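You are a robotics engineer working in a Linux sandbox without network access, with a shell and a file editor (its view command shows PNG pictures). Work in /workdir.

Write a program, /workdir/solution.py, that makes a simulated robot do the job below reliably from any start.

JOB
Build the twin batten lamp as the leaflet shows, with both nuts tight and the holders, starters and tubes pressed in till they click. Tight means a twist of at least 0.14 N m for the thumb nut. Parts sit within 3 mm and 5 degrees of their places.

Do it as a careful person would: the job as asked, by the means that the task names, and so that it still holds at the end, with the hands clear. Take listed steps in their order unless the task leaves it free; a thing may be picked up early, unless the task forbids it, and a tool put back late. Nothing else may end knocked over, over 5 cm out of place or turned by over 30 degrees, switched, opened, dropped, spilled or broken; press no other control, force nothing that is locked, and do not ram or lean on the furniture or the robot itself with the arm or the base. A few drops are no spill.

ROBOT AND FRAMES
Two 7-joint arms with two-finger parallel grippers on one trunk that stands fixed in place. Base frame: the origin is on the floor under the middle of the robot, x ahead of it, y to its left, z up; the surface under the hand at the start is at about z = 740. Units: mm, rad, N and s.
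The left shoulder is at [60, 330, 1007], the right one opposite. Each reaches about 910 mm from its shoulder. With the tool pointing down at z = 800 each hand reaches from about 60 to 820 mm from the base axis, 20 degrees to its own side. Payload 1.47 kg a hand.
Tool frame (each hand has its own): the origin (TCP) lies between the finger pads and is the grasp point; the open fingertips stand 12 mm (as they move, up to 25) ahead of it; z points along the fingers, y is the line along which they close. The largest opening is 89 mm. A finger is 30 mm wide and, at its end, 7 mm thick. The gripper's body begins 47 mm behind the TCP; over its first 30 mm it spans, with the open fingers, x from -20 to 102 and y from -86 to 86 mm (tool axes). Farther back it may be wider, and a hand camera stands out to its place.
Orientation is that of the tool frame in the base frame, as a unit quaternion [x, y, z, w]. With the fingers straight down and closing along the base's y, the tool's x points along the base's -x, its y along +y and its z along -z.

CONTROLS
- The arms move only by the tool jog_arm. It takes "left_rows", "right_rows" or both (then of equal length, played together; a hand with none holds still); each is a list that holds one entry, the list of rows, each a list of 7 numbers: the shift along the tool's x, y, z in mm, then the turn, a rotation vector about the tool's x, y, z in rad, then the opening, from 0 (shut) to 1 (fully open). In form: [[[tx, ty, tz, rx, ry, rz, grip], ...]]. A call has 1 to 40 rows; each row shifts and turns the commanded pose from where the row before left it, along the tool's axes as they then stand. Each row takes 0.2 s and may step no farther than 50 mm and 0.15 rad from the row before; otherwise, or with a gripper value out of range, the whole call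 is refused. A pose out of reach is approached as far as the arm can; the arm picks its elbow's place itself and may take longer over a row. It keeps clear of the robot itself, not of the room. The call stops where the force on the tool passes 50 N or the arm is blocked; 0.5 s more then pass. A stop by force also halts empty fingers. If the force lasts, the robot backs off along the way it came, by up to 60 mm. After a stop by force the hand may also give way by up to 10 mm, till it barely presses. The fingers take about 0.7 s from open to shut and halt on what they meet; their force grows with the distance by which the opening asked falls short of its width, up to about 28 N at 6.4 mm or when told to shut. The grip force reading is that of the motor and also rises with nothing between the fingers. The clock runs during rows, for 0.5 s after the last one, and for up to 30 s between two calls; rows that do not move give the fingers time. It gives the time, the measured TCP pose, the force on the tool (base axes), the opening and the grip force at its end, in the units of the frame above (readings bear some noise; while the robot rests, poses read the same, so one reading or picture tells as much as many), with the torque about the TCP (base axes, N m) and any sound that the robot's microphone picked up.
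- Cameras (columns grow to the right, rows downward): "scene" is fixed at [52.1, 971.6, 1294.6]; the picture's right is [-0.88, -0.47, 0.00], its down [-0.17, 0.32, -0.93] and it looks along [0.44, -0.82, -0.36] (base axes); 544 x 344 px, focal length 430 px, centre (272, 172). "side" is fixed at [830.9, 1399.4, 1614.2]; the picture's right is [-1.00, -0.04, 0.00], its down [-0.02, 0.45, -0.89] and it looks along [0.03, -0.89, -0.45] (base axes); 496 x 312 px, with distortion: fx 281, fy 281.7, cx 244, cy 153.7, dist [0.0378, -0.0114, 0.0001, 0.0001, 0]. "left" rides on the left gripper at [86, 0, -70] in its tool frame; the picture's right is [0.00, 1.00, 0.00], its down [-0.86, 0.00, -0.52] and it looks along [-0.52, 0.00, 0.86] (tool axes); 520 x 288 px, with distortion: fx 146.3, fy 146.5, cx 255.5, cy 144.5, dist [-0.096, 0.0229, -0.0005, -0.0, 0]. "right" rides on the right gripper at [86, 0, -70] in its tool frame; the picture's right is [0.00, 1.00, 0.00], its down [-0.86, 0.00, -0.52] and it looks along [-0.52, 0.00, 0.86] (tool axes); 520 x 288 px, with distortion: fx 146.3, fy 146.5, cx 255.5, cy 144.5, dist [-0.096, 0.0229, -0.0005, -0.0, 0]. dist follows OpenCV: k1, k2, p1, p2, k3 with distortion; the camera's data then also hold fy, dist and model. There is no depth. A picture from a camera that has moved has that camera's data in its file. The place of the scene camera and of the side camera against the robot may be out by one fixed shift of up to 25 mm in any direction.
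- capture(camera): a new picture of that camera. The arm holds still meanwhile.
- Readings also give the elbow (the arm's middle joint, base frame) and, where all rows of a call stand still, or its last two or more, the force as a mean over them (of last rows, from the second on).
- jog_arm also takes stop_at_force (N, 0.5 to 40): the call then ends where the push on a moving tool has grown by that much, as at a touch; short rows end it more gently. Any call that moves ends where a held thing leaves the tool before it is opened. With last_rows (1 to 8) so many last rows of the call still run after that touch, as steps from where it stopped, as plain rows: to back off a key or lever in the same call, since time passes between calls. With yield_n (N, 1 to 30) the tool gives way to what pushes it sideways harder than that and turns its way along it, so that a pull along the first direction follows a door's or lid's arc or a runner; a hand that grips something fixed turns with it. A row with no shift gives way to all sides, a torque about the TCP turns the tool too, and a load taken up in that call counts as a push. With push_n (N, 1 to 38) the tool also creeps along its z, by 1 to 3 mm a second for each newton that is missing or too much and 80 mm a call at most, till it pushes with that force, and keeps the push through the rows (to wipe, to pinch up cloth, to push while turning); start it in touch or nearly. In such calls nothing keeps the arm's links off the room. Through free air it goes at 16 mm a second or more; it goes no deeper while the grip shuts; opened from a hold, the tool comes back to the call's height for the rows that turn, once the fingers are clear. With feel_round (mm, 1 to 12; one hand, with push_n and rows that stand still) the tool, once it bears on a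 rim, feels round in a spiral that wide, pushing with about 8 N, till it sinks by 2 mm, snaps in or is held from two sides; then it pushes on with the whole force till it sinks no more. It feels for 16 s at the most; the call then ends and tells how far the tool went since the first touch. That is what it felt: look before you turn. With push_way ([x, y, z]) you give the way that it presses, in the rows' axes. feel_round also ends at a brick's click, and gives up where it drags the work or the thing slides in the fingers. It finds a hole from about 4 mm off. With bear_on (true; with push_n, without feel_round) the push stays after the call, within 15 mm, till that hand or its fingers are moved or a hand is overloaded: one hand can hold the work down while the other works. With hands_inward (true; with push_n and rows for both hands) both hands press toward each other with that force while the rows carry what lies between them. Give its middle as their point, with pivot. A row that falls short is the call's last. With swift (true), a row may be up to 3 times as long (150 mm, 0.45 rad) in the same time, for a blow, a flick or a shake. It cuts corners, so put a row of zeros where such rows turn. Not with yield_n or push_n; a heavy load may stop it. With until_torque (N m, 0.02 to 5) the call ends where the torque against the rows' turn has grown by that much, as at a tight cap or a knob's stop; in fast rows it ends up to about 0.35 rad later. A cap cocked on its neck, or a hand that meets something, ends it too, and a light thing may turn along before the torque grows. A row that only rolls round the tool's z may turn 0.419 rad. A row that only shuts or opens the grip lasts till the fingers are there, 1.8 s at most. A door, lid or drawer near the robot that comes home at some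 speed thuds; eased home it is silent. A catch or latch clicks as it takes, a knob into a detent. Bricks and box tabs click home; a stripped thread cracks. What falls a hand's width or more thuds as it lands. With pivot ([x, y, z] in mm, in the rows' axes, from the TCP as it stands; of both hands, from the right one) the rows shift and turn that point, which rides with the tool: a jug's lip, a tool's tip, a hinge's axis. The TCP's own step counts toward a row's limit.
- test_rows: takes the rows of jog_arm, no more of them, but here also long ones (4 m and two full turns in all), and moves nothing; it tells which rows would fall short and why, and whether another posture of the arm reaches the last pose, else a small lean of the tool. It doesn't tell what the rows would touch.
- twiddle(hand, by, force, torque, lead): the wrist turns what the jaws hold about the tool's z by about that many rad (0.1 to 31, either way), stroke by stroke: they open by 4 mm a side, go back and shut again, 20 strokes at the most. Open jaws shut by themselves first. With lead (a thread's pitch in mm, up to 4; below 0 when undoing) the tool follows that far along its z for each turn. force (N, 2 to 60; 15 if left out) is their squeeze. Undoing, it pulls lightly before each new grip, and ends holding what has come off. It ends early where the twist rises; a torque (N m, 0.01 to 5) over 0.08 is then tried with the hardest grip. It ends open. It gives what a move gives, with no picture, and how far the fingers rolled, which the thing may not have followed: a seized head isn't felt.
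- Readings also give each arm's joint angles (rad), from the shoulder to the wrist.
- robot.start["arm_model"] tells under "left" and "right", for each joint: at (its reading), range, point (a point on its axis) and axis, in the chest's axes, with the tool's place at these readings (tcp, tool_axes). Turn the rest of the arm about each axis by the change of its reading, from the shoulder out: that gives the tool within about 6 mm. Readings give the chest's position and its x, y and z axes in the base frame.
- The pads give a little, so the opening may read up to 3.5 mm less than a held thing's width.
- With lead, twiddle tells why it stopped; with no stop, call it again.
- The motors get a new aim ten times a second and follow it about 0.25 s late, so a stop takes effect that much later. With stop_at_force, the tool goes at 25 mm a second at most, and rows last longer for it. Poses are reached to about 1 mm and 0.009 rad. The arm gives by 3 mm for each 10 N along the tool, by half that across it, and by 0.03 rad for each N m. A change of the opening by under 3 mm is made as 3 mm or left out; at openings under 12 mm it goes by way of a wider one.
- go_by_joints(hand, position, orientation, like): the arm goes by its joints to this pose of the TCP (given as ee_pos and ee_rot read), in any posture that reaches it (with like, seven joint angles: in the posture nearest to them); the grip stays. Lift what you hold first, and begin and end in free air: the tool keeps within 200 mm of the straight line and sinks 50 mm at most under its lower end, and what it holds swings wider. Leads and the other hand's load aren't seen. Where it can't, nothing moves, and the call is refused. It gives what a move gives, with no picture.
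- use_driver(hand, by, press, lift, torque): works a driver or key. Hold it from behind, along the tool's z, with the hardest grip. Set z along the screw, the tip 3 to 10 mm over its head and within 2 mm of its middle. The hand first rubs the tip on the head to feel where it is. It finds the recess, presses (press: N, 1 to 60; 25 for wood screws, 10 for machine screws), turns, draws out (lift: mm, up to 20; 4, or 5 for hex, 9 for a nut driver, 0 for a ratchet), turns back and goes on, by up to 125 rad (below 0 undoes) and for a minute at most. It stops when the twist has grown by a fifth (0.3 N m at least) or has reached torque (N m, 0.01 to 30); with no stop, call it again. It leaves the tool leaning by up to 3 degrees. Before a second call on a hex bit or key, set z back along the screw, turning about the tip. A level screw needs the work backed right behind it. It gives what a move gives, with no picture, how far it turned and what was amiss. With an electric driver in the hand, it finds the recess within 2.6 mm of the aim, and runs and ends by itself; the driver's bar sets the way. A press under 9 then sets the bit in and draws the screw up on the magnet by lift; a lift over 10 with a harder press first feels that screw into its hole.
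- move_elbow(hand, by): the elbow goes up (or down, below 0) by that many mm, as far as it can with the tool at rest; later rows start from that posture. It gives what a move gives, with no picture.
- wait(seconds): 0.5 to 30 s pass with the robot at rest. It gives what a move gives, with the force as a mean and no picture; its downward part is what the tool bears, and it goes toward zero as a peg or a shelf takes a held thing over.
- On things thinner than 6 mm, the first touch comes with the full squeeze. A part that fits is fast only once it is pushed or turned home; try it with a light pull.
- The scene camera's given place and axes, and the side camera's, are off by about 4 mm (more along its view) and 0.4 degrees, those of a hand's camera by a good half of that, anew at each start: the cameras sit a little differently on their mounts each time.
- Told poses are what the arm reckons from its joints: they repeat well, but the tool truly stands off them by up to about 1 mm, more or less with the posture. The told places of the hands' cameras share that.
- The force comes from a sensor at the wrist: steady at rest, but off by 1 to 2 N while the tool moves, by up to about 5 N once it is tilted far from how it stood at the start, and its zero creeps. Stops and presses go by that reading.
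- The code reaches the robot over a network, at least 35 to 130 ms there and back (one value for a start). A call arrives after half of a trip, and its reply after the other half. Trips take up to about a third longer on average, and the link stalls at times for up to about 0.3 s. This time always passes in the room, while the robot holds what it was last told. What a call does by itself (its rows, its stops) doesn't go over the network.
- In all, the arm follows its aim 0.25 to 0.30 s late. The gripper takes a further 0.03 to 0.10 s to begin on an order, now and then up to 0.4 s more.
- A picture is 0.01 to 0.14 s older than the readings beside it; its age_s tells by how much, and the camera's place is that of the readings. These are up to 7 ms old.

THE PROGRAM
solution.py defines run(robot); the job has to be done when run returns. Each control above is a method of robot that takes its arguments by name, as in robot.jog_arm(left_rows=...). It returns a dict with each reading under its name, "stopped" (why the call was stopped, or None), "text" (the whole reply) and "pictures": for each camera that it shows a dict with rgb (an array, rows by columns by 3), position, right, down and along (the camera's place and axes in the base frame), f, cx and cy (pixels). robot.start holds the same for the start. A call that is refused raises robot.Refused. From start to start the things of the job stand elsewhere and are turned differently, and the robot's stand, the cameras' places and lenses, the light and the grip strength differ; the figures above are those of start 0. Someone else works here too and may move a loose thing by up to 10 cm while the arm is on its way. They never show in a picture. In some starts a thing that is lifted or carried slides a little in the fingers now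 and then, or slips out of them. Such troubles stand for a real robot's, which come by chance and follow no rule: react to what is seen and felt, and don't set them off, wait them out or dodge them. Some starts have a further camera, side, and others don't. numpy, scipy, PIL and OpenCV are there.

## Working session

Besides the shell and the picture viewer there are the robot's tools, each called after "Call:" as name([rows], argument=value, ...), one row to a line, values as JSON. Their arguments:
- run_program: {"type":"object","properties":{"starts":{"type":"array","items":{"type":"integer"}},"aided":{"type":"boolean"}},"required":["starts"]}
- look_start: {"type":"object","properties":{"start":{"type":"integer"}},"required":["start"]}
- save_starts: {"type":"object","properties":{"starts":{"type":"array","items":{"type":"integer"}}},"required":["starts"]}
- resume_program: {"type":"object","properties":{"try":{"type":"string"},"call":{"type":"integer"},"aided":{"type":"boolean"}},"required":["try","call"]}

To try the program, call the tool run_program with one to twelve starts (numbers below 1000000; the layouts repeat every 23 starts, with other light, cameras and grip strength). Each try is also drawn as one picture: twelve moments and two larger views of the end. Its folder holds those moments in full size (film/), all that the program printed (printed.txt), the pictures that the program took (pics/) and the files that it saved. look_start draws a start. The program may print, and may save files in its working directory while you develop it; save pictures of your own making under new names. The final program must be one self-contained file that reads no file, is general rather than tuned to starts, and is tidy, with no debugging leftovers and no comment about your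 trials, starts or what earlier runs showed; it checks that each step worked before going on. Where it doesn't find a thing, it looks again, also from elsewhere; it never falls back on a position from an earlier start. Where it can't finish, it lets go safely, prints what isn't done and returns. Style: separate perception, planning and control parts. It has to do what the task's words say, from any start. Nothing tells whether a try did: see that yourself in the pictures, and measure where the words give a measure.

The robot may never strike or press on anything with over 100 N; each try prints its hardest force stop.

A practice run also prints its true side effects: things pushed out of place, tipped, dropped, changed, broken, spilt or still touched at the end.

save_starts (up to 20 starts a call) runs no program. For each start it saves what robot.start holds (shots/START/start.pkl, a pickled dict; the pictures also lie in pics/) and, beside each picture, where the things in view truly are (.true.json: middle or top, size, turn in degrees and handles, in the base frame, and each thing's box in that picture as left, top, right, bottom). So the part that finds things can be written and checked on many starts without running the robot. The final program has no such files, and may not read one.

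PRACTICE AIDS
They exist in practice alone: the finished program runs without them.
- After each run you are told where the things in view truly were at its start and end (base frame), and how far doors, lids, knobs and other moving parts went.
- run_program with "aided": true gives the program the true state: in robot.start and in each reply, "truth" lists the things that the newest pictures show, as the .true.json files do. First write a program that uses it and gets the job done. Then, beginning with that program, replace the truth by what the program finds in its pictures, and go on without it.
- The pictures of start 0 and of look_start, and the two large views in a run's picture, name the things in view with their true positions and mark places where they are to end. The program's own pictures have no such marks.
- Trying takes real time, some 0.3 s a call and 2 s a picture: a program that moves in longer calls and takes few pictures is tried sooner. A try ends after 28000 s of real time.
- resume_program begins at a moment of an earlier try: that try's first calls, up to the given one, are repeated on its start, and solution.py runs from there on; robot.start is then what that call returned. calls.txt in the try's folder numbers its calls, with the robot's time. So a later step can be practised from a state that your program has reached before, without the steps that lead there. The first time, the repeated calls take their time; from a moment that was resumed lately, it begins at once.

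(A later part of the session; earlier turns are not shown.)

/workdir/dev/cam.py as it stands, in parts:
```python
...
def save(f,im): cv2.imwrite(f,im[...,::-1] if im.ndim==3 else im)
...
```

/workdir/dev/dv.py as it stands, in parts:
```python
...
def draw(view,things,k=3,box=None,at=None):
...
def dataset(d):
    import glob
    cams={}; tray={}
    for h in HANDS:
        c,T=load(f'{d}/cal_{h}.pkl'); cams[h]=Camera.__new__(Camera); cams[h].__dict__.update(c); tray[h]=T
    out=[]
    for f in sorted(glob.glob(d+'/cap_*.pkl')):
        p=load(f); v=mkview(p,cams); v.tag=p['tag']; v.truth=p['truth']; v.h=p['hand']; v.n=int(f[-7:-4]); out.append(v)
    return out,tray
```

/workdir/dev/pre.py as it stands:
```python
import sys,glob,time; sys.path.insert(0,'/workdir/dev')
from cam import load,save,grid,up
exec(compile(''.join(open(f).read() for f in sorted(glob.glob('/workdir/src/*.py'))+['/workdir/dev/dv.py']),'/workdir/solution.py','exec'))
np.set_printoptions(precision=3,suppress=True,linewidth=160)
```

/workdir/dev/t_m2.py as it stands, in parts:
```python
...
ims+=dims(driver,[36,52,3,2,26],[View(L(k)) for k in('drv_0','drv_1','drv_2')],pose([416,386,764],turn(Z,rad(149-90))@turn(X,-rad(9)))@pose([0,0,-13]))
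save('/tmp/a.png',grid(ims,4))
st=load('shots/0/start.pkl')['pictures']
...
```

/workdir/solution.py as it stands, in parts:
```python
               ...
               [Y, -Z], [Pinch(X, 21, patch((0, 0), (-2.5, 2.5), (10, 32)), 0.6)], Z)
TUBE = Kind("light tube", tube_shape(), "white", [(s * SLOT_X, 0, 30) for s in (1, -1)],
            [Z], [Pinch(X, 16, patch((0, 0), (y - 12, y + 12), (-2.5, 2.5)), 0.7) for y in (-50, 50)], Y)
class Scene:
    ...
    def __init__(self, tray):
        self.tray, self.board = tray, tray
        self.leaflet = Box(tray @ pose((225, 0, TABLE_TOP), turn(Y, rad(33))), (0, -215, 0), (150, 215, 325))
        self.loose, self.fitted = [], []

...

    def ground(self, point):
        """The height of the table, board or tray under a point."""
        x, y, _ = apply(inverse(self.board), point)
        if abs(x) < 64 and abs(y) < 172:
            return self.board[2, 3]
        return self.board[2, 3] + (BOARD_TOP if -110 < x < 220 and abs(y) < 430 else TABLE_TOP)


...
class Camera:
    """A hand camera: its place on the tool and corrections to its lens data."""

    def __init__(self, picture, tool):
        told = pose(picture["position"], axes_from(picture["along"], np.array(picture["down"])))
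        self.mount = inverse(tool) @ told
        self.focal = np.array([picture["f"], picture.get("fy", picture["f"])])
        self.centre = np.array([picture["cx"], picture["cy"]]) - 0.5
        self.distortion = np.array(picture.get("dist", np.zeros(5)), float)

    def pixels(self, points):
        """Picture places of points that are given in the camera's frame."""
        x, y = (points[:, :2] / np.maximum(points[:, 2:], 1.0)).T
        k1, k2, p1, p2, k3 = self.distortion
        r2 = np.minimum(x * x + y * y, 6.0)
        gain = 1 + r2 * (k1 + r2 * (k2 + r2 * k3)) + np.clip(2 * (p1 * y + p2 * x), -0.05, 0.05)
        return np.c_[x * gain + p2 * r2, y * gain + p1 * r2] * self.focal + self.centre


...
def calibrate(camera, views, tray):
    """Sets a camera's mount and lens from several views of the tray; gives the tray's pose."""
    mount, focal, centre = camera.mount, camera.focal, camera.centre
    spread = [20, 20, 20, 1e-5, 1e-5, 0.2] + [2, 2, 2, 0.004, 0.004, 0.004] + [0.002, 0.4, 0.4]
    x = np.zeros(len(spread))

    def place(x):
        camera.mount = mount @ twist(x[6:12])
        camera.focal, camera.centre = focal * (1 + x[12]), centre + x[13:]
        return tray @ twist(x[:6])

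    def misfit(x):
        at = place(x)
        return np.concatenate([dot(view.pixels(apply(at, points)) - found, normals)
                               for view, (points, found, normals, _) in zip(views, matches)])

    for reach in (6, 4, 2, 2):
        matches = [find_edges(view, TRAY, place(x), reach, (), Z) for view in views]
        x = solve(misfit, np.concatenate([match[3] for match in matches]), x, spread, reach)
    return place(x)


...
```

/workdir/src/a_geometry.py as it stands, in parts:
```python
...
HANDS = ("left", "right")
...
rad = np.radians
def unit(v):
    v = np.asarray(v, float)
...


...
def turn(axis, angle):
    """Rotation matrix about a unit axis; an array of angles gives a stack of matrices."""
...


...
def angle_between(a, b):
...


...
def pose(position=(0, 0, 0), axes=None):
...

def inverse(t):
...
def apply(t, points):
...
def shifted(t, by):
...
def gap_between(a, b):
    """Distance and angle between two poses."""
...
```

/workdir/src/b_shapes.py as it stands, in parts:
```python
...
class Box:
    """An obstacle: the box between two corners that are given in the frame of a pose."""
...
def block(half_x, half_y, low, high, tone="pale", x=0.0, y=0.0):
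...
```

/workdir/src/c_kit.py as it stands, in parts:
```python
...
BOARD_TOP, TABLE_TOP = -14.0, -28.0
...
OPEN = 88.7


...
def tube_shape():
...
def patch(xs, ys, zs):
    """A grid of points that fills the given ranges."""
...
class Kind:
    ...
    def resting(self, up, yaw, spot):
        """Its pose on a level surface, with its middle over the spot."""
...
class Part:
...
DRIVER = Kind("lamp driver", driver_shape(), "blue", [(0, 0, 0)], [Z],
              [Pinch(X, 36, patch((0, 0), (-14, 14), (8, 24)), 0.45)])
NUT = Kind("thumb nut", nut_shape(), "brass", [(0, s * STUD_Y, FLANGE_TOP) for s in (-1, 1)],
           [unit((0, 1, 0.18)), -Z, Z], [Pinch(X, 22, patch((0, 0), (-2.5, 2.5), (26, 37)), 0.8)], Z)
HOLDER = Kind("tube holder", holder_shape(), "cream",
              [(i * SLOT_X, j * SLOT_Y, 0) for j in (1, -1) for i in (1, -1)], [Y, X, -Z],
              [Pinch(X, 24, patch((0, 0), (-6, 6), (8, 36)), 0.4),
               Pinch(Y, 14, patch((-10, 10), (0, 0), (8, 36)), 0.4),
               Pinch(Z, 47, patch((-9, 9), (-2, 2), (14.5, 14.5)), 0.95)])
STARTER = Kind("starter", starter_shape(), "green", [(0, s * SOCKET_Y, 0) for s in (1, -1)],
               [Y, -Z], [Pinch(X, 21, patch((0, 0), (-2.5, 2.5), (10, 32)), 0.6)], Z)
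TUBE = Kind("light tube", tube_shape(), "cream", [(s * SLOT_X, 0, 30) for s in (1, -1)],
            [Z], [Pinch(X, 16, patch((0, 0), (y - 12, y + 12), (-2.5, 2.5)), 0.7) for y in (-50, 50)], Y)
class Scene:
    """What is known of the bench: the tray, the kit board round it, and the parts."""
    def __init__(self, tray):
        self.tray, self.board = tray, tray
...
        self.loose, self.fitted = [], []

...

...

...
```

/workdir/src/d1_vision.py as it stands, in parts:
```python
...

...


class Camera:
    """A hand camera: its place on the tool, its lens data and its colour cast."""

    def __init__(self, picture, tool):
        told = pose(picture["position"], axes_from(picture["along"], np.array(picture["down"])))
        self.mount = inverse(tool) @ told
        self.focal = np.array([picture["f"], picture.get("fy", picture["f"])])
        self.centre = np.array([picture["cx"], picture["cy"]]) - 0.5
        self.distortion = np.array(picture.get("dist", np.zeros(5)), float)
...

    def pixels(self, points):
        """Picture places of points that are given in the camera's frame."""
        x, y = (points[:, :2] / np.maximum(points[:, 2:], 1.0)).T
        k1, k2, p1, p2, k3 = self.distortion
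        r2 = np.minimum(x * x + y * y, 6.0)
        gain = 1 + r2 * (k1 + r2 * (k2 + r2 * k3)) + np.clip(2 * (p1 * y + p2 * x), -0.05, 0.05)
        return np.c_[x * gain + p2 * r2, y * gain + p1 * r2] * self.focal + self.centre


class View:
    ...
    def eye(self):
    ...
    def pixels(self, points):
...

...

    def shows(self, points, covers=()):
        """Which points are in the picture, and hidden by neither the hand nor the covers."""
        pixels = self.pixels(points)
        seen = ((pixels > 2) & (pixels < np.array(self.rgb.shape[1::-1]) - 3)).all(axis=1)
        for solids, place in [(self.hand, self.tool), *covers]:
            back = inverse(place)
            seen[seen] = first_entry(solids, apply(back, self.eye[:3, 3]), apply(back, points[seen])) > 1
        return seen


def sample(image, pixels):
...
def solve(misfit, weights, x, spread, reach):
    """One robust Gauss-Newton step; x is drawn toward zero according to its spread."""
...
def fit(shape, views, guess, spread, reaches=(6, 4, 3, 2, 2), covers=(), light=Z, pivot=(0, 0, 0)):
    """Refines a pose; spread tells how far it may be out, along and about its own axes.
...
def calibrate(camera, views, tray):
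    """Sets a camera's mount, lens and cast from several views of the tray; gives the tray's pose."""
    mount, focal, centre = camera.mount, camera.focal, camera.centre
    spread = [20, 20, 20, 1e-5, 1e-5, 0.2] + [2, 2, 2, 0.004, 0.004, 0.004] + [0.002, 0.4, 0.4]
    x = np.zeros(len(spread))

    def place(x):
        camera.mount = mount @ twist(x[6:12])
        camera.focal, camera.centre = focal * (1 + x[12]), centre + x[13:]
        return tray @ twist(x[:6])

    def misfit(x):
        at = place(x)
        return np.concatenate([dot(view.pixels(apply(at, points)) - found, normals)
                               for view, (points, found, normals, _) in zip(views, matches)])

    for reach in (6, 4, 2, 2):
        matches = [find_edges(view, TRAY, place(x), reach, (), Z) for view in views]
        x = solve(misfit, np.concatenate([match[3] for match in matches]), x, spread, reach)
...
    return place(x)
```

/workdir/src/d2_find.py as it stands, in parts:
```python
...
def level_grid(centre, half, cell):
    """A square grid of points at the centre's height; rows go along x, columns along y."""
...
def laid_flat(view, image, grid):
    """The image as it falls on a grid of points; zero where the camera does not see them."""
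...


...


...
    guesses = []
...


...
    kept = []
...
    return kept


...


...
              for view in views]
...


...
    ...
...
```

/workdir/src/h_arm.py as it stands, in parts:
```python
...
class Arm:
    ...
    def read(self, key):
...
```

```bash
cd /workdir && python - <<'E'
s=open('src/d1_vision.py').read()
s=s.replace('''        self.distortion = np.array(picture.get("dist", np.zeros(5)), float)
''','''        self.distortion = np.array(picture.get("dist", np.zeros(5)), float)
        self.white = np.ones(3)
''').replace("its place on the tool and corrections to its lens data.","its place on the tool, its lens data and its colour cast.")
s=s.replace('''    def shows(self, points, covers=()):''','''    def likeness(self, colour):
        """How much each pixel looks like that colour, from 0 to 1."""
        r, g, b = np.log(self.rgb / self.camera.white + 4).transpose(2, 0, 1)
        if colour == "green":
            return ramp(g - b, 0.17, 0.3) * ramp(g - r, 0.15, 0.35)
        if colour == "brass":
            return ramp(g - b, 0.4, 0.55) * ramp(g - r, 0.15, 0.05)
        if colour == "blue":
            return ramp(b - g, 0.1, 0.3) * ramp(b, 3.5, 4.0)
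        return ramp(r - b, 0.32, 0.2) * ramp(r - b, -0.18, -0.09) * ramp(g - r, 0.16, 0.06) * ramp(g, 4.0, 4.5)

    def shows(self, points, covers=()):''')
s=s.replace('''class Camera:''','''def ramp(value, at_zero, at_one):
    return np.clip((value - at_zero) / (at_one - at_zero), 0, 1)


class Camera:''')
s=s.replace('''        x = solve(misfit, np.concatenate([match[3] for match in matches]), x, spread, reach)
    return place(x)
''','''        x = solve(misfit, np.concatenate([match[3] for match in matches]), x, spread, reach)
    top = apply(place(x), patch((-50, 50), (-140, 140), (0, 0))[::7])
    white = np.median(np.vstack([sample(v.rgb, v.pixels(top)[None])[0, v.shows(top)] for v in views]), axis=0)
    camera.white = white / white.mean()
    return place(x)
''').replace("Sets a camera's mount and lens from","Sets a camera's mount, lens and cast from")
open('src/d1_vision.py','w').write(s)

s=open('src/c_kit.py').read()
i=s.index('    def ground(self, point):')
s=s[:i]+'''    def ground(self, points):
        """The height of the table, board or tray under each point."""
        x, y, _ = np.moveaxis(apply(inverse(self.board), points), -1, 0)
        level = np.where((-110 < x) & (x < 220) & (np.abs(y) < 430), BOARD_TOP, TABLE_TOP)
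        return self.board[2, 3] + np.where((np.abs(x) < 64) & (np.abs(y) < 172), 0, level)

    def covers(self, without=None):
        """The known things that can hide a part or be taken for one."""
        parts = [part.cover for part in self.loose + self.fitted if part is not without]
        return parts + [([block(66, 174, BOARD_TOP, 0)], self.tray),
                        ([block(5, 240, -10, 340)], self.board @ LEAFLET)]
'''
s=s.replace("self.leaflet = Box(tray @ pose((225, 0, TABLE_TOP), turn(Y, rad(33))), (0, -215, 0), (150, 215, 325))","self.leaflet = Box(tray @ LEAFLET, (0, -240, 0), (150, 240, 325))")
s=s.replace("OPEN = 88.7\n","LEAFLET = pose((225, 0, TABLE_TOP), turn(Y, rad(33)))\nOPEN = 88.7\n")
s=s.replace('tube_shape(), "white"','tube_shape(), "cream"')
open('src/c_kit.py','w').write(s)
E
cat >> src/d2_find.py <<'E'


def colour_map(kind, views, grid, covers):
    """For each grid point, from -1 to 1, whether the views show the kind's colour there."""
    total, weights = np.zeros((2, *grid.shape[:2]), np.float32)
    coarse = grid[::2, ::2]
    for view in views:
        sight = (coarse - view.eye[:3, 3]).reshape(-1, 3)
        weight = ramp(-unit(sight)[:, 2], 0.45, 1.0) ** 4
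        weight[weight > 0] *= view.shows(view.eye[:3, 3] + 2 * sight[weight > 0], covers)
        weight = cv2.resize(np.float32(weight.reshape(coarse.shape[:2])), grid.shape[1::-1])
        total += weight * (2 * laid_flat(view, view.likeness(kind.colour), grid) - 1)
        weights += weight
    return (total - 0.001) / (weights + 0.003)


def stencil(kind, place, cell):
    """Weights that are positive under a part's coloured bodies and negative round them."""
    half = int((np.ptp(kind.shape.corners, axis=0).max() / 2 + 12) / cell)
    inside = np.zeros((2 * half + 1, 2 * half + 1), np.uint8)
    for solid in kind.shape.solids:
        if solid.tone == kind.colour.replace("cream", "pale"):
            corners = np.int32(16 * (apply(place, solid.corners)[:, 1::-1] / cell + half))
            cv2.fillConvexPoly(inside, cv2.convexHull(corners), 1, shift=4)
    ring = (ndimage.distance_transform_edt(inside == 0) <= 5 / cell) & (inside == 0)
    return np.float32(0.55 * inside / inside.sum() - 0.45 * ring / ring.sum())


def guess_poses(kind, views, scene, centre, half, cell, covers):
    """Resting poses that the colours round the centre suggest, with their scores, best first."""
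    grid = level_grid(centre, half, cell)
    grid[..., 2] = ndimage.uniform_filter(scene.ground(grid), int(30 / cell)) + (24 if kind is DRIVER else 12)
    colours = colour_map(kind, views, grid, covers)
    if kind is DRIVER:    # its label leaves only a rim of its colour
        disc = cv2.getStructuringElement(cv2.MORPH_ELLIPSE, (int(20 / cell) * 2 + 1,) * 2)
        colours = cv2.morphologyEx(colours, cv2.MORPH_CLOSE, disc)
    guesses = []
    for up, yaw in itertools.product(kind.ups, rad(np.arange(0, 180, 3) if kind is TUBE else np.arange(0, 360, 15))):
        score = cv2.filter2D(colours, -1, stencil(kind, kind.resting(up, yaw, np.zeros(3)), cell))
        peaks = (score >= cv2.dilate(score, np.ones((9, 9)))) & (score > 0.2)
        for at in sorted(zip(*np.nonzero(peaks)), key=lambda at: -score[at])[:10]:
            spot = np.r_[grid[at][:2], grid[at][2] - (24 if kind is DRIVER else 12)]
            guesses.append((score[at], kind.resting(up, yaw, spot)))
    return sorted(guesses, key=lambda guess: -guess[0])


def distinct(kind, guesses, distance, angle):
    """Drops each guess that lies that near to a better one."""
    kept = []
    for score, place in guesses:
        middle = apply(place, kind.middle)
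        if not any(np.linalg.norm(middle - apply(other, kind.middle)) < distance
                   and gap_between(place, other)[1] <= angle for _, other in kept):
            kept.append((score, place))
    return kept


def spot_parts(kind, views, scene):
    """Places on the bench where a part of this kind may lie, the likeliest first."""
    guesses = guess_poses(kind, views, scene, apply(scene.board, (0, 0, 0)), 600, 3, scene.covers())
    return [(score, Part(kind, place)) for score, place in distinct(kind, guesses, 22, np.pi)]


def colour_share(kind, views, place):
    """The share of a part's coloured bodies that shows in its colour."""
    solids = [s for s in kind.shape.solids if s.tone == kind.colour.replace("cream", "pale")]
    points = np.vstack([(s.corners + s.corners.mean(axis=0)) / 2 for s in solids])
    points = apply(place, points)
    shares = [sample(np.float32(view.likeness(kind.colour)), view.pixels(points)[None])[0, view.shows(points)]
              for view in views]
    return np.sum(np.concatenate(shares)) / max(sum(map(len, shares)), 1)


def locate(kind, views, scene, near, without=None, within=30):
    """The part of this kind that the views show near a point, and how well they bear it out."""
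    covers = scene.covers(without)
    size = np.ptp(kind.shape.corners, axis=0).max()
    guesses = guess_poses(kind, views, scene, near, within + size / 2 + 10, 1.5, covers)
    guesses = [g for g in guesses if np.linalg.norm((apply(g[1], kind.middle) - near)[:2]) < within]
    results = []
    for _, guess in distinct(kind, guesses[:150], 6, 0.5)[:12]:
        place, _ = fit(kind.shape, views, guess, (6, 6, 6, 0.1, 0.1, 0.1), (6, 4, 3), covers, pivot=kind.middle)
        place, score = fit(kind.shape, views, place, (4, 4, 4, 0.2, 0.2, 0.2), (3, 3, 2, 2), covers, pivot=kind.middle)
        results.append((score, place))
    return sorted(results, key=lambda result: -result[0])
E
cat > dev/t_loc.py <<'E'
exec(open('/workdir/dev/pre.py').read())
K={k.name:k for k in (DRIVER,NUT,HOLDER,STARTER,TUBE)}
want=sys.argv[1]; ims=[]
for d in sys.argv[2:] or sorted(glob.glob('/workdir/data/*')):
    V,tray=dataset(d if '/' in d else '/workdir/data/'+d)
    for h in HANDS:
        c=[v for v in V if v.tag=='cal' and v.h==h]; top=apply(tray[h],patch((-50,50),(-140,140),(0,0))[::7])
        w=np.median(np.vstack([sample(v.rgb,v.pixels(top)[None])[0,v.shows(top)] for v in c]),axis=0); c[0].camera.white=w/w.mean()
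    C=[v for v in V if v.tag[0]=='close' and want in v.tag[1]]
    for a,b in zip(C[::2],C[1::2]):
        k=K[a.tag[1]]; t=min([t for t in a.truth if t['name']==k.name],key=lambda t:np.linalg.norm(np.subtract(t['centre'],a.tag[2]))); c=np.array(t['centre']); t0=time.time()
        R=locate(k,[a,b],Scene(tray[a.h]),c+[3,-3,0],within=15)
        if not R: print(d,'none'); continue
        s,T=R[0]; alt=[s2 for s2,T2 in R if angle_between(T[:3,2],T2[:3,2])>.4 or (k is HOLDER and abs(T[:3,0]@T2[:3,0])<.8)]
        print(len(ims),d[14:],'s %.2f alt %.2f'%(s,max(alt+[0])),'err',(apply(T,k.middle)-c).round(1),'tilt %.0f/%d'%(np.degrees(np.arccos(T[2,2])),t['tilt']),'roll %.0f'%np.degrees(np.arcsin(T[2,0])),'%.1fs'%(time.time()-t0))
        im=draw(a,[(k.shape,T)],k=2 if k is DRIVER else 3,box=150 if k is DRIVER else 95); cv2.putText(im,str(len(ims)),(2,14),0,.5,(255,255,0),1); ims.append(im)
save('/tmp/a.png',grid(ims,5 if k is DRIVER else 9))
E
python dev/t_loc.py holder
```

```text
0 1 s 0.96 alt 0.49 err [-0.6  0.2 -0.3] tilt 90/90 roll 0 0.6s
1 1 s 0.95 alt 0.51 err [ 0.2 -0.4 -0.7] tilt 89/90 roll 1 0.6s
2 1 s 0.91 alt 0.45 err [ 0.9 -0.2 -0.3] tilt 90/90 roll -1 0.6s
3 1 s 0.76 alt 0.34 err [ 0.5 -0.4  1.1] tilt 77/78 roll -21 0.5s
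4 10 s 0.90 alt 0.45 err [-0.3  0.1 -1.6] tilt 91/90 roll -3 0.5s
5 10 s 0.89 alt 0.50 err [ 0.   0.5 -1. ] tilt 90/90 roll 1 0.5s
6 10 s 0.94 alt 0.51 err [ 0.1  0.3 -1. ] tilt 90/90 roll -0 0.6s
7 10 s 0.80 alt 0.63 err [-1.4 -0.4 -1.2] tilt 90/90 roll 83 0.6s
8 12 s 0.86 alt 0.39 err [ 0.6  0.4 -1.5] tilt 90/90 roll 2 0.6s
9 12 s 0.94 alt 0.50 err [-0.4  0.3 -1. ] tilt 90/90 roll 0 0.6s
10 12 s 0.94 alt 0.47 err [ 0.5  0.4 -2.1] tilt 90/90 roll 0 0.5s
11 12 s 0.89 alt 0.55 err [0.6 0.9 0.7] tilt 109/107 roll -18 0.5s
12 13 s 0.92 alt 0.49 err [ 0.3  1.5 -0.6] tilt 89/90 roll -2 0.5s
13 13 s 0.83 alt 0.37 err [ 0.2 -0.3 -0.1] tilt 61/60 roll -7 0.5s
14 13 s 0.95 alt 0.43 err [ 0.1 -0.2 -0.2] tilt 90/90 roll 0 0.6s
15 13 s 0.97 alt 0.48 err [ 0.2  0.5 -0.8] tilt 89/90 roll -1 0.6s
16 15 s 0.88 alt 0.48 err [ 1.1 -0.8  0.6] tilt 90/90 roll 4 0.6s
17 15 s 0.92 alt 0.51 err [ 0.7 -0.6 -0. ] tilt 89/90 roll 1 0.6s
18 15 s 0.81 alt 0.37 err [ 0.1 -0.8 -0.6] tilt 117/116 roll 8 0.6s
19 15 s 0.96 alt 0.52 err [ 0.4 -0.3 -0.1] tilt 90/90 roll -1 0.6s
20 18 s 0.86 alt 0.51 err [ 1.6  0.5 -0.5] tilt 108/105 roll 1 0.5s
21 18 s 0.93 alt 0.61 err [ 0.8  0.6 -1. ] tilt 89/90 roll -1 0.5s
22 18 s 0.91 alt 0.49 err [ 1.   0.9 -0.4] tilt 90/90 roll -3 0.5s
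23 18 s 0.85 alt 0.44 err [ 0.2  0.1 -1.4] tilt 91/90 roll -3 0.5s
24 19 s 0.92 alt 0.48 err [ 0.9 -0.3 -0.3] tilt 90/90 roll 3 0.6s
25 19 s 0.90 alt 0.61 err [ 0.7 -0.2 -1. ] tilt 89/90 roll -1 0.5s
26 19 s 0.93 alt 0.39 err [-0.1 -0.1 -0.8] tilt 90/90 roll -2 0.6s
27 19 s 0.92 alt 0.51 err [-0.6  0.5 -1.3] tilt 106/106 roll -0 0.6s
28 2 s 0.92 alt 0.47 err [ 0.4  0.1 -0.7] tilt 90/90 roll 0 0.6s
29 2 s 0.94 alt 0.50 err [ 0.3 -0.1 -0.4] tilt 90/90 roll -1 0.6s
30 2 s 0.97 alt 0.46 err [-0.5 -0.  -0.9] tilt 91/90 roll -2 0.6s
31 2 s 0.82 alt 0.47 err [-0.2  0.  -2.1] tilt 68/67 roll 26 0.6s
32 3 s 0.91 alt 0.49 err [-0.7  0.2 -0.6] tilt 89/90 roll 1 0.6s
33 3 s 0.92 alt 0.40 err [-0.1  0.7 -1.2] tilt 90/90 roll -0 0.6s
34 3 s 0.97 alt 0.49 err [-0.1  0.1 -0.7] tilt 90/90 roll 1 0.6s
35 3 s 0.93 alt 0.49 err [-0.2  0.1 -0.1] tilt 65/65 roll 0 0.6s
36 4 s 0.93 alt 0.59 err [-0.4  0.4 -0.4] tilt 90/90 roll 2 0.6s
37 4 s 0.91 alt 0.52 err [-0.4  0.7  0.1] tilt 91/90 roll 0 0.6s
38 4 s 0.94 alt 0.53 err [-0.2  0.2 -0. ] tilt 89/90 roll -0 0.6s
39 4 s 0.92 alt 0.49 err [ 0.2  0.5 -0.6] tilt 90/90 roll -2 0.6s
40 6 s 0.89 alt 0.71 err [ 0.5  0.1 -1.1] tilt 89/90 roll 87 0.6s
41 6 s 0.81 alt 0.38 err [ 0.5 -0.  -1.2] tilt 117/116 roll 9 0.6s
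42 6 s 0.87 alt 0.51 err [-0.2  0.2 -1.3] tilt 90/90 roll -1 0.6s
43 6 s 0.91 alt 0.51 err [ 0.1  0.2 -0.8] tilt 91/90 roll -2 0.6s
44 8 s 0.78 alt 0.40 err [-0.1 -0.5 -1.9] tilt 119/119 roll 7 0.6s
45 8 s 0.92 alt 0.54 err [-0.9 -0.2 -0.1] tilt 90/90 roll 0 0.6s
46 8 s 0.92 alt 0.41 err [-0.1 -0.9 -0.1] tilt 90/90 roll -0 0.6s
47 8 s 0.88 alt 0.45 err [-0.5 -1.  -0.3] tilt 90/90 roll -0 0.6s
48 9 s 0.94 alt 0.40 err [-0.3  0.4 -0.2] tilt 89/90 roll 1 0.6s
49 9 s 0.93 alt 0.46 err [ 0.5 -0.2 -1. ] tilt 89/90 roll -2 0.7s
50 9 s 0.82 alt 0.67 err [ 0.3  0.3 -1.1] tilt 91/90 roll 89 0.7s
51 9 s 0.92 alt 0.60 err [ 0.1 -0.2 -1. ] tilt 89/90 roll 1 0.6s
```

View /tmp/a.png

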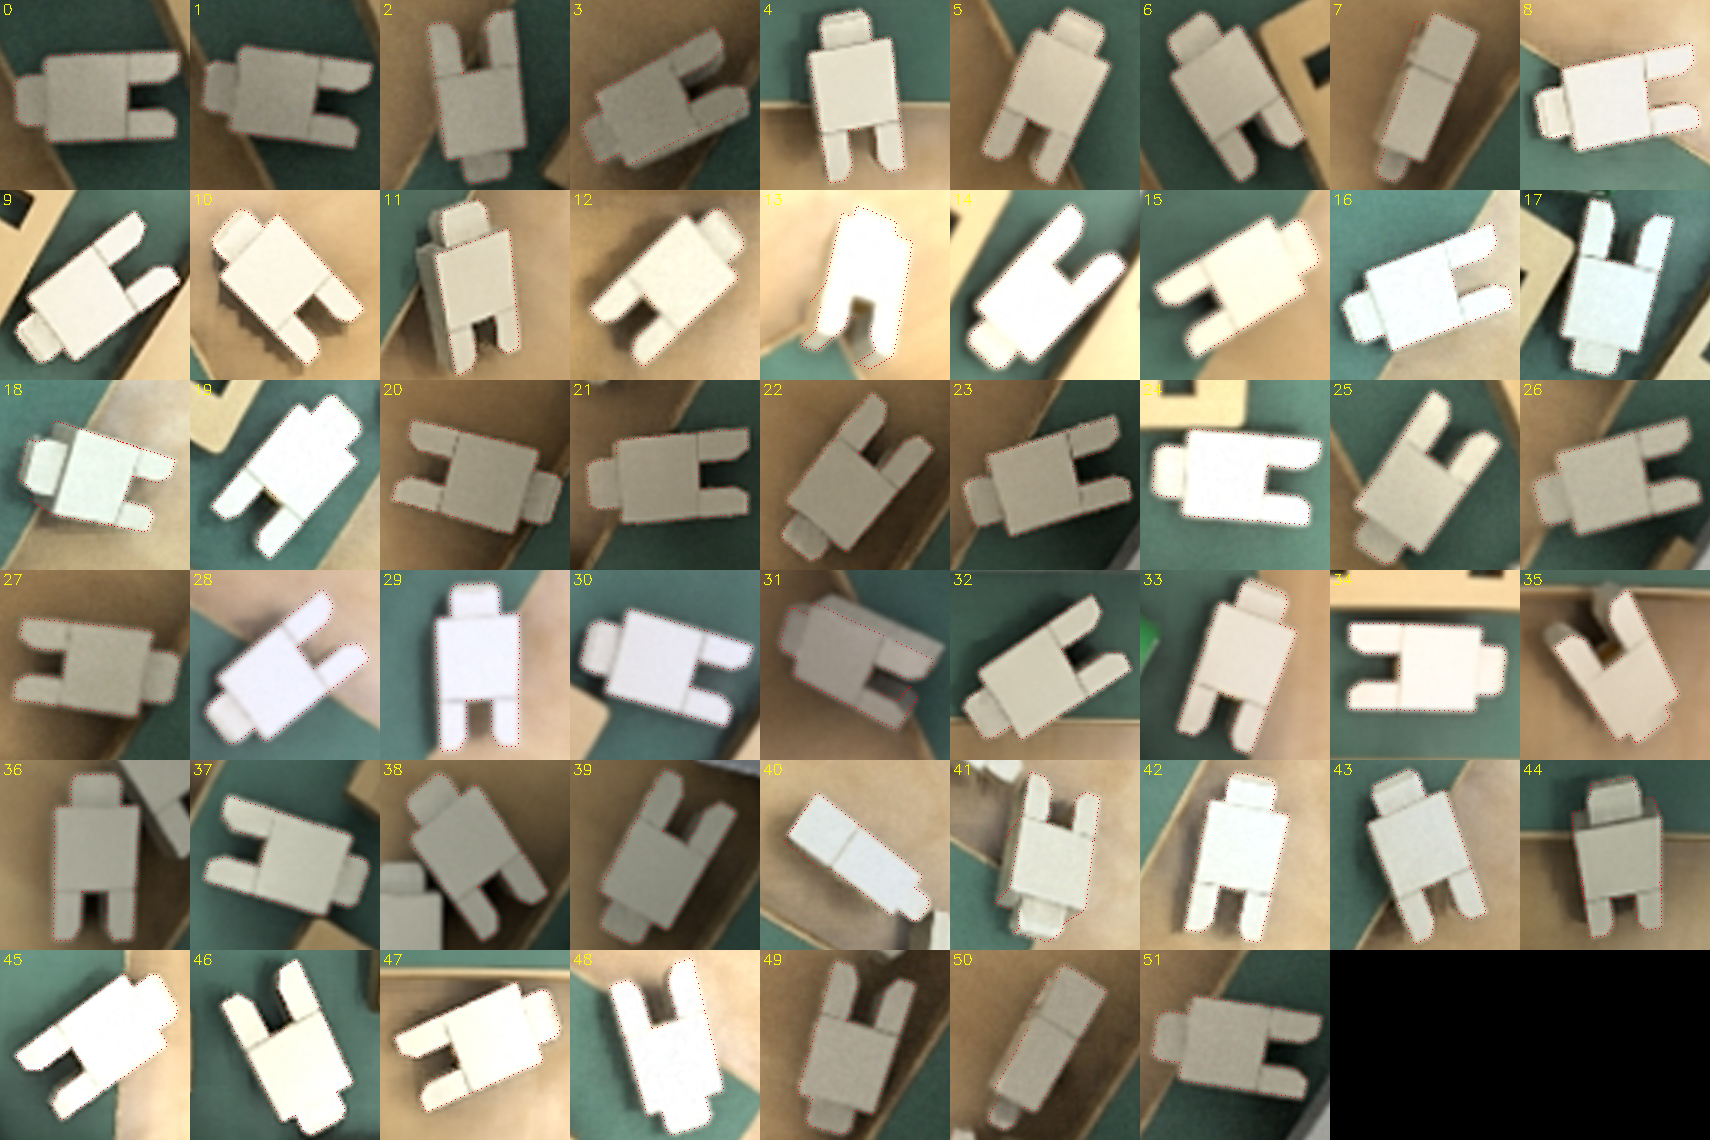

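```bash
cd /workdir && python dev/t_loc.py nut | cut -c1-70 | paste - - ; cp /tmp/a.png /tmp/n.png; python dev/t_loc.py driver | cut -c1-70 | paste - -; cp /tmp/a.png /tmp/d.png;  python dev/t_loc.py starter | cut -c1-72 | paste - -; python -c "
import cv2,numpy as np
cv2.imwrite('/tmp/a.png',np.vstack([cv2.imread('/tmp/a.png'),cv2.imread('/tmp/n.png')]))"
```

```text
0 1 s 0.88 alt 0.42 err [-0.9  0.3  1. ] tilt 81/81 roll 3 0.5s	1 1 s 0.82 alt 0.45 err [-0.7  0.6  1.3] tilt 75/75 roll -3 0.5s
2 10 s 0.89 alt 0.43 err [0.2 0.4 0.7] tilt 80/80 roll -2 0.5s	3 10 s 0.80 alt 0.46 err [0.1 0.  0.6] tilt 80/80 roll 5 0.5s
4 12 s 0.81 alt 0.39 err [ 0.2 -0.2  1.3] tilt 80/81 roll -3 0.5s	5 12 s 0.86 alt 0.45 err [0.4 0.2 1. ] tilt 80/81 roll -5 0.5s
6 13 s 0.80 alt 0.47 err [-0.8  1.4  0.9] tilt 82/81 roll -2 0.5s	7 13 s 0.80 alt 0.42 err [-1.4  0.8  0.9] tilt 83/81 roll -0 0.5s
8 15 s 0.84 alt 0.45 err [ 0.  -0.6  2.4] tilt 79/81 roll -8 0.5s	9 15 s 0.81 alt 0.46 err [-1.1 -0.1  0.3] tilt 84/81 roll -6 0.5s
10 18 s 0.74 alt 0.37 err [-0.4 -1.8  0.4] tilt 79/80 roll -0 0.5s	11 18 s 0.75 alt 0.31 err [ 0.1 -2.5  0.8] tilt 83/80 roll -5 0.5s
12 19 s 0.71 alt 0.42 err [ 0.5  0.7 -2.5] tilt 82/81 roll -3 0.5s	13 19 s 0.72 alt 0.40 err [-0.   1.6 -1.5] tilt 83/81 roll 8 0.5s
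14 2 s 0.79 alt 0.40 err [0.4 0.5 2.8] tilt 81/80 roll 0 0.5s	15 2 s 0.78 alt 0.38 err [1.3 0.9 1.7] tilt 82/80 roll 6 0.5s
16 3 s 0.74 alt 0.38 err [-0.4 -0.2  0.9] tilt 79/81 roll -5 0.5s	17 3 s 0.84 alt 0.37 err [0.2 0.4 0.8] tilt 81/81 roll 2 0.5s
18 4 s 0.83 alt 0.41 err [-0.4  0.6  2.4] tilt 79/80 roll -5 0.5s	19 4 s 0.72 alt 0.34 err [0.1 0.1 3.7] tilt 79/80 roll 8 0.5s
20 6 s 0.85 alt 0.38 err [0.1 0.7 2. ] tilt 80/81 roll 4 0.5s	21 6 s 0.79 alt 0.41 err [ 0.5 -0.2  2.3] tilt 80/81 roll 1 0.5s
22 8 s 0.76 alt 0.36 err [-0.2 -0.4  0.2] tilt 83/81 roll -6 0.5s	23 8 s 0.77 alt 0.37 err [-0.7  0.3  1.2] tilt 83/81 roll -2 0.5s
24 9 s 0.91 alt 0.46 err [ 0.3 -0.2  0.9] tilt 80/81 roll -0 0.5s	25 9 s 0.79 alt 0.49 err [ 0.1 -0.6  2.7] tilt 80/81 roll 8 0.5s
0 1 s 0.81 alt 0.00 err [-0.8  0.   0.3] tilt 0/0 roll -0 0.5s	1 10 s 0.78 alt 0.00 err [ 0.1 -0.   0.1] tilt 0/0 roll -0 0.6s
2 12 s 0.78 alt 0.00 err [-0.4  0.3 -0.3] tilt 1/0 roll -0 0.6s	3 13 s 0.84 alt 0.00 err [-1.   0.6  0.6] tilt 0/0 roll 0 0.6s
4 15 s 0.77 alt 0.00 err [-0.4 -1.1  0.3] tilt 1/0 roll 1 0.7s	5 18 s 0.84 alt 0.00 err [ 0.  -1.5  0.4] tilt 0/0 roll -0 0.6s
6 19 s 0.78 alt 0.00 err [ 0.1 -0.2  0.8] tilt 10/11 roll -8 0.2s	7 2 s 0.76 alt 0.00 err [1.  0.8 0.4] tilt 12/13 roll 11 0.4s
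8 3 s 0.80 alt 0.00 err [-0.7  0.2  0.5] tilt 1/0 roll 1 0.5s	9 4 s 0.74 alt 0.00 err [0.4 1.1 1.3] tilt 24/23 roll 24 0.5s
10 6 s 0.77 alt 0.09 err [0.3 0.3 0.6] tilt 0/0 roll -0 0.6s	11 8 s 0.79 alt 0.00 err [-0.1  0.1  0.3] tilt 1/0 roll -0 0.6s
12 9 s 0.85 alt 0.00 err [ 0.2 -0.4 -0.6] tilt 0/0 roll -0 0.6s	
0 1 s 0.82 alt 0.64 err [0.4 0.3 1. ] tilt 91/90 roll -2 0.5s	1 1 s 0.80 alt 0.59 err [0.5 0.2 1.1] tilt 90/90 roll 4 0.5s
2 10 s 0.84 alt 0.66 err [-0.7  0.3 -0.6] tilt 90/90 roll 1 0.5s	3 10 s 0.85 alt 0.65 err [ 0.1  0.4 -0.7] tilt 89/90 roll 1 0.5s
4 12 s 0.81 alt 0.62 err [ 0.4  0.2 -0.6] tilt 86/90 roll -11 0.5s	5 12 s 0.73 alt 0.63 err [-0.7  0.8 -0.7] tilt 87/90 roll -3 0.5s
6 13 s 0.82 alt 0.60 err [0.2 0.3 1.6] tilt 92/90 roll 14 0.5s	7 13 s 0.89 alt 0.65 err [-0.2  0.4 -0.5] tilt 89/90 roll -7 0.4s
8 15 s 0.83 alt 0.74 err [ 0.  -0.2  0.7] tilt 86/90 roll 11 0.5s	9 15 s 0.84 alt 0.65 err [ 0.2 -0.6  0.9] tilt 90/90 roll 9 0.5s
10 18 s 0.88 alt 0.65 err [ 0.8 -0.5 -0. ] tilt 89/90 roll -3 0.5s	11 18 s 0.80 alt 0.64 err [0.3 0.3 0.4] tilt 88/90 roll -4 0.5s
12 19 s 0.83 alt 0.60 err [-0.4  0.3  2.3] tilt 87/90 roll 6 0.5s	13 19 s 0.62 alt 0.47 err [ 0.5 -0.5  2.9] tilt 90/90 roll -1 0.5s
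14 2 s 0.78 alt 0.57 err [-0.6  0.3 -1.7] tilt 90/90 roll -2 0.5s	15 2 s 0.76 alt 0.57 err [-0.7 -0.4  1.1] tilt 88/90 roll 4 0.5s
16 3 s 0.76 alt 0.61 err [-0.7  0.7  1.9] tilt 90/90 roll 16 0.5s	17 3 s 0.90 alt 0.70 err [ 0.1 -0.1 -0.1] tilt 89/90 roll 8 0.5s
18 4 s 0.86 alt 0.63 err [-0.1  0.8  0.4] tilt 89/90 roll 2 0.5s	19 4 s 0.86 alt 0.61 err [0.1 1.1 0.5] tilt 89/90 roll -7 0.5s
20 6 s 0.90 alt 0.68 err [0.1 0.  0.4] tilt 90/90 roll -13 0.5s	21 6 s 0.89 alt 0.67 err [-0.7 -0.5  0.2] tilt 89/90 roll 6 0.5s
22 8 s 0.85 alt 0.65 err [-0.2 -0.1  1.2] tilt 88/90 roll -5 0.5s	23 8 s 0.89 alt 0.67 err [-0.1 -0.7  0.2] tilt 89/90 roll -4 0.5s
24 9 s 0.70 alt 0.68 err [ 0.3 -0.7  0.4] tilt 88/90 roll 4 0.5s	25 9 s 0.79 alt 0.63 err [-0.6  0.3  0.5] tilt 89/90 roll -2 0.5s
```

View /tmp/a.png

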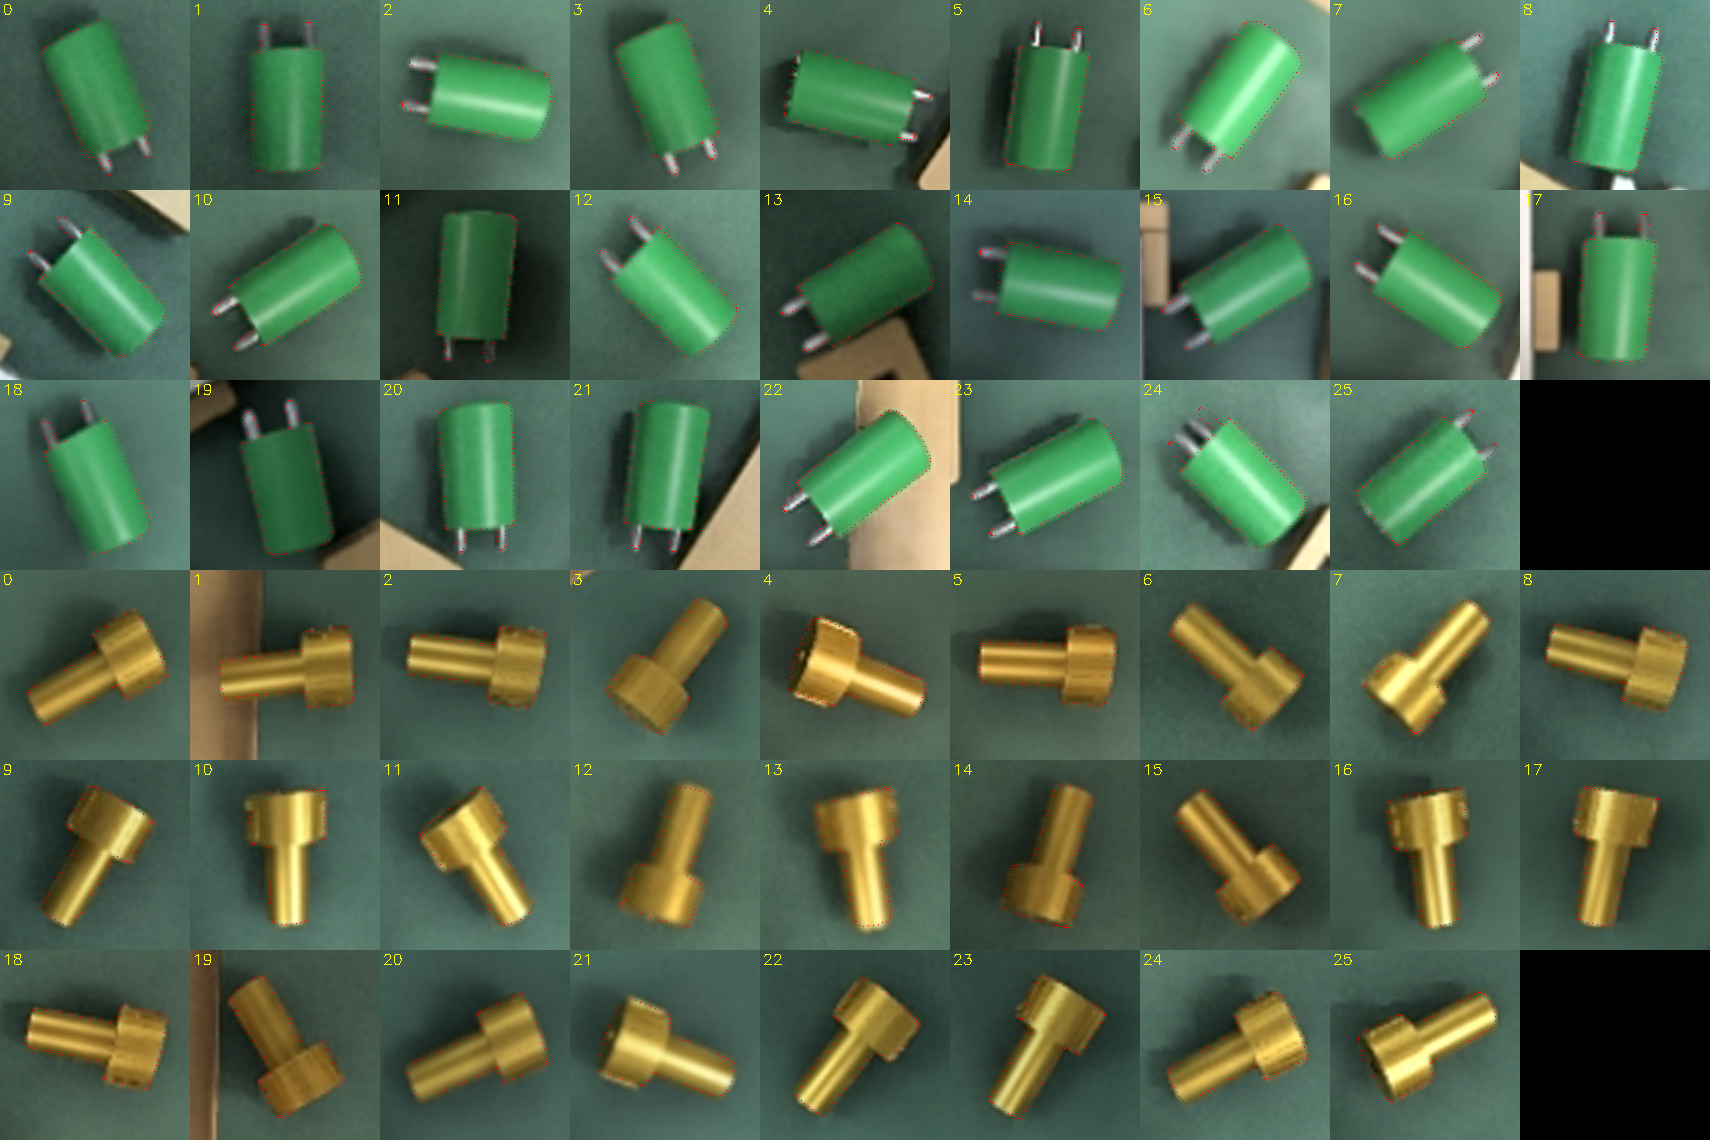

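```bash
cd /workdir && python - <<'E'
s=open('src/d2_find.py').read()
i=s.index('def locate(')
s=s[:i]+'''def spun(kind, place):
    """The poses that a part's outline hardly tells apart: only its pins show how a starter is spun."""
    spins = np.arange(6) * np.pi / 6 if kind is STARTER else [0.0]
    return [place @ pose(axes=turn(Z, spin)) for spin in spins]


def grounded(kind, place, eye, scene):
    """Slides a part along the line of sight onto the level surface on which it nearly lies."""
    corners = apply(place, kind.shape.corners)
    ground = scene.ground(corners)
    gap = np.min(corners[:, 2] - ground)
    if np.ptp(ground) > 0 or abs(gap) > 4.5:
        return place
    sight = apply(place, kind.middle) - eye
    return shifted(place, -0.8 * gap * sight / sight[2])


def locate(kind, views, scene, near, without=None, within=30):
    """The pose of the part that the views show near a point, and how well they bear it out."""
    covers = scene.covers(without)

    def refined(guess):
        place, _ = fit(kind.shape, views, guess, (6, 6, 6, 0.1, 0.1, 0.1), (6, 4, 3), covers, pivot=kind.middle)
        return fit(kind.shape, views, place, (4, 4, 4, 0.2, 0.2, 0.2), (3, 3, 2, 2), covers, pivot=kind.middle)

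    size = np.ptp(kind.shape.corners, axis=0).max()
    guesses = guess_poses(kind, views, scene, near, within + size / 2 + 10, 1.5, covers)
    guesses = [g for g in guesses if np.linalg.norm((apply(g[1], kind.middle) - near)[:2]) < within]
    fits = [refined(guess) for _, guess in distinct(kind, guesses[:150], 6, 0.5)[:12]]
    fits = [(place, score) for place, score in fits if kind is DRIVER or colour_share(kind, views, place) > 0.5]
    place, score = max(fits, key=lambda result: result[1], default=(None, 0.0))
    if kind is STARTER and fits:
        reverse = place @ pose((0, 0, 34), turn(Y, np.pi))
        place, score = max(map(refined, spun(kind, place) + spun(kind, reverse)), key=lambda result: result[1])
    return (grounded(kind, place, views[0].eye[:3, 3], scene) if fits else None), score
'''
open('src/d2_find.py','w').write(s)
s=open('dev/dv.py').read()
s=s.replace("    return out,tray","""    for h in HANDS:
        c=[v for v in out if v.tag=='cal' and v.h==h]; top=apply(tray[h],patch((-50,50),(-140,140),(0,0))[::7])
        if c: w=np.median(np.vstack([sample(v.rgb,v.pixels(top)[None])[0,v.shows(top)] for v in c]),axis=0); cams[h].white=w/w.mean()
    return out,tray""")
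open('dev/dv.py','w').write(s)
E
cat > dev/t_sur.py <<'E'
exec(open('/workdir/dev/pre.py').read())
for d in sys.argv[1:] or sorted(glob.glob('/workdir/data/*')):
    V,tray=dataset(d if '/' in d else '/workdir/data/'+d); S=[v for v in V if v.tag=='survey']; sc=Scene(tray['left']); t0=time.time(); out=d[14:]
    for k in (TUBE,DRIVER,NUT,STARTER,HOLDER):
        tr=np.array([t['centre'] for v in S for t in v.truth if t['name']==k.name])
        R=spot_parts(k,S,sc)[:len(k.seats)+1]; out+=' |'+k.name.split()[-1][0]
        for s,p in R:
            e=np.linalg.norm(tr-p.middle,axis=1).min(); out+=' %d:%s'%(100*s,'%d'%e if e<20 else 'X')
        sc.loose+=[p for s,p in R[:len(k.seats)]]
    print(out,'%.0fs'%(time.time()-t0))
E
python dev/t_sur.py
```

```text
1 |t 81:10 81:8 39:X |d |n 73:1 67:7 61:15 |s 80:8 80:1 |h 74:0 67:6 66:0 59:X 58:4 3s
10 |t 79:9 77:9 20:X |d 36:0 |n 73:2 59:15 55:1 |s 80:8 74:10 |h 67:1 63:7 62:6 59:2 59:X 3s
12 |t 79:9 77:9 39:X |d 29:4 |n 64:2 58:13 58:13 |s 76:1 75:9 |h 73:1 66:2 63:10 61:X 52:X 3s
13 |t 84:8 83:9 20:X |d 21:5 |n 62:1 59:2 41:X |s 78:9 67:7 |h 77:1 66:4 58:2 58:8 48:15 3s
15 |t 81:10 78:10 41:X |d 37:4 |n 69:0 58:3 40:X |s 75:6 69:7 |h 72:1 71:7 69:0 62:6 51:X 3s
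18 |t 80:8 79:8 20:X |d 20:10 |n 67:13 67:13 60:2 |s 78:8 74:9 |h 69:1 69:6 62:5 61:3 49:X 3s
19 |t 85:8 84:9 38:X |d |n 70:2 63:14 49:X |s 79:8 70:9 |h 67:1 65:1 59:6 58:2 54:X 3s
2 |t 84:8 80:9 36:X |d |n 73:2 70:2 62:12 |s 79:7 68:9 |h 67:2 64:5 59:X 58:6 53:X 3s
3 |t 81:8 79:10 36:X |d 22:4 |n 68:0 59:13 48:X |s 75:1 65:3 |h 81:0 68:3 60:5 53:X 46:X 3s
4 |t 79:9 77:8 36:X |d 23:7 |n 73:2 59:0 49:X |s 81:2 70:5 |h 73:1 66:1 65:0 57:3 49:X 3s
6 |t 85:8 83:8 40:X |d |n 71:2 60:15 60:15 |s 78:7 76:2 |h 69:10 63:6 60:6 57:0 55:X 3s
8 |t 78:9 77:8 37:X |d 42:0 |n 64:12 64:12 63:15 |s 74:0 61:12 |h 70:1 68:9 65:1 54:X 52:4 4s
9 |t 80:8 80:9 40:X |d 50:1 |n 68:2 56:0 48:13 |s 79:1 70:1 |h 67:2 60:3 59:3 53:X 51:10 4s
```

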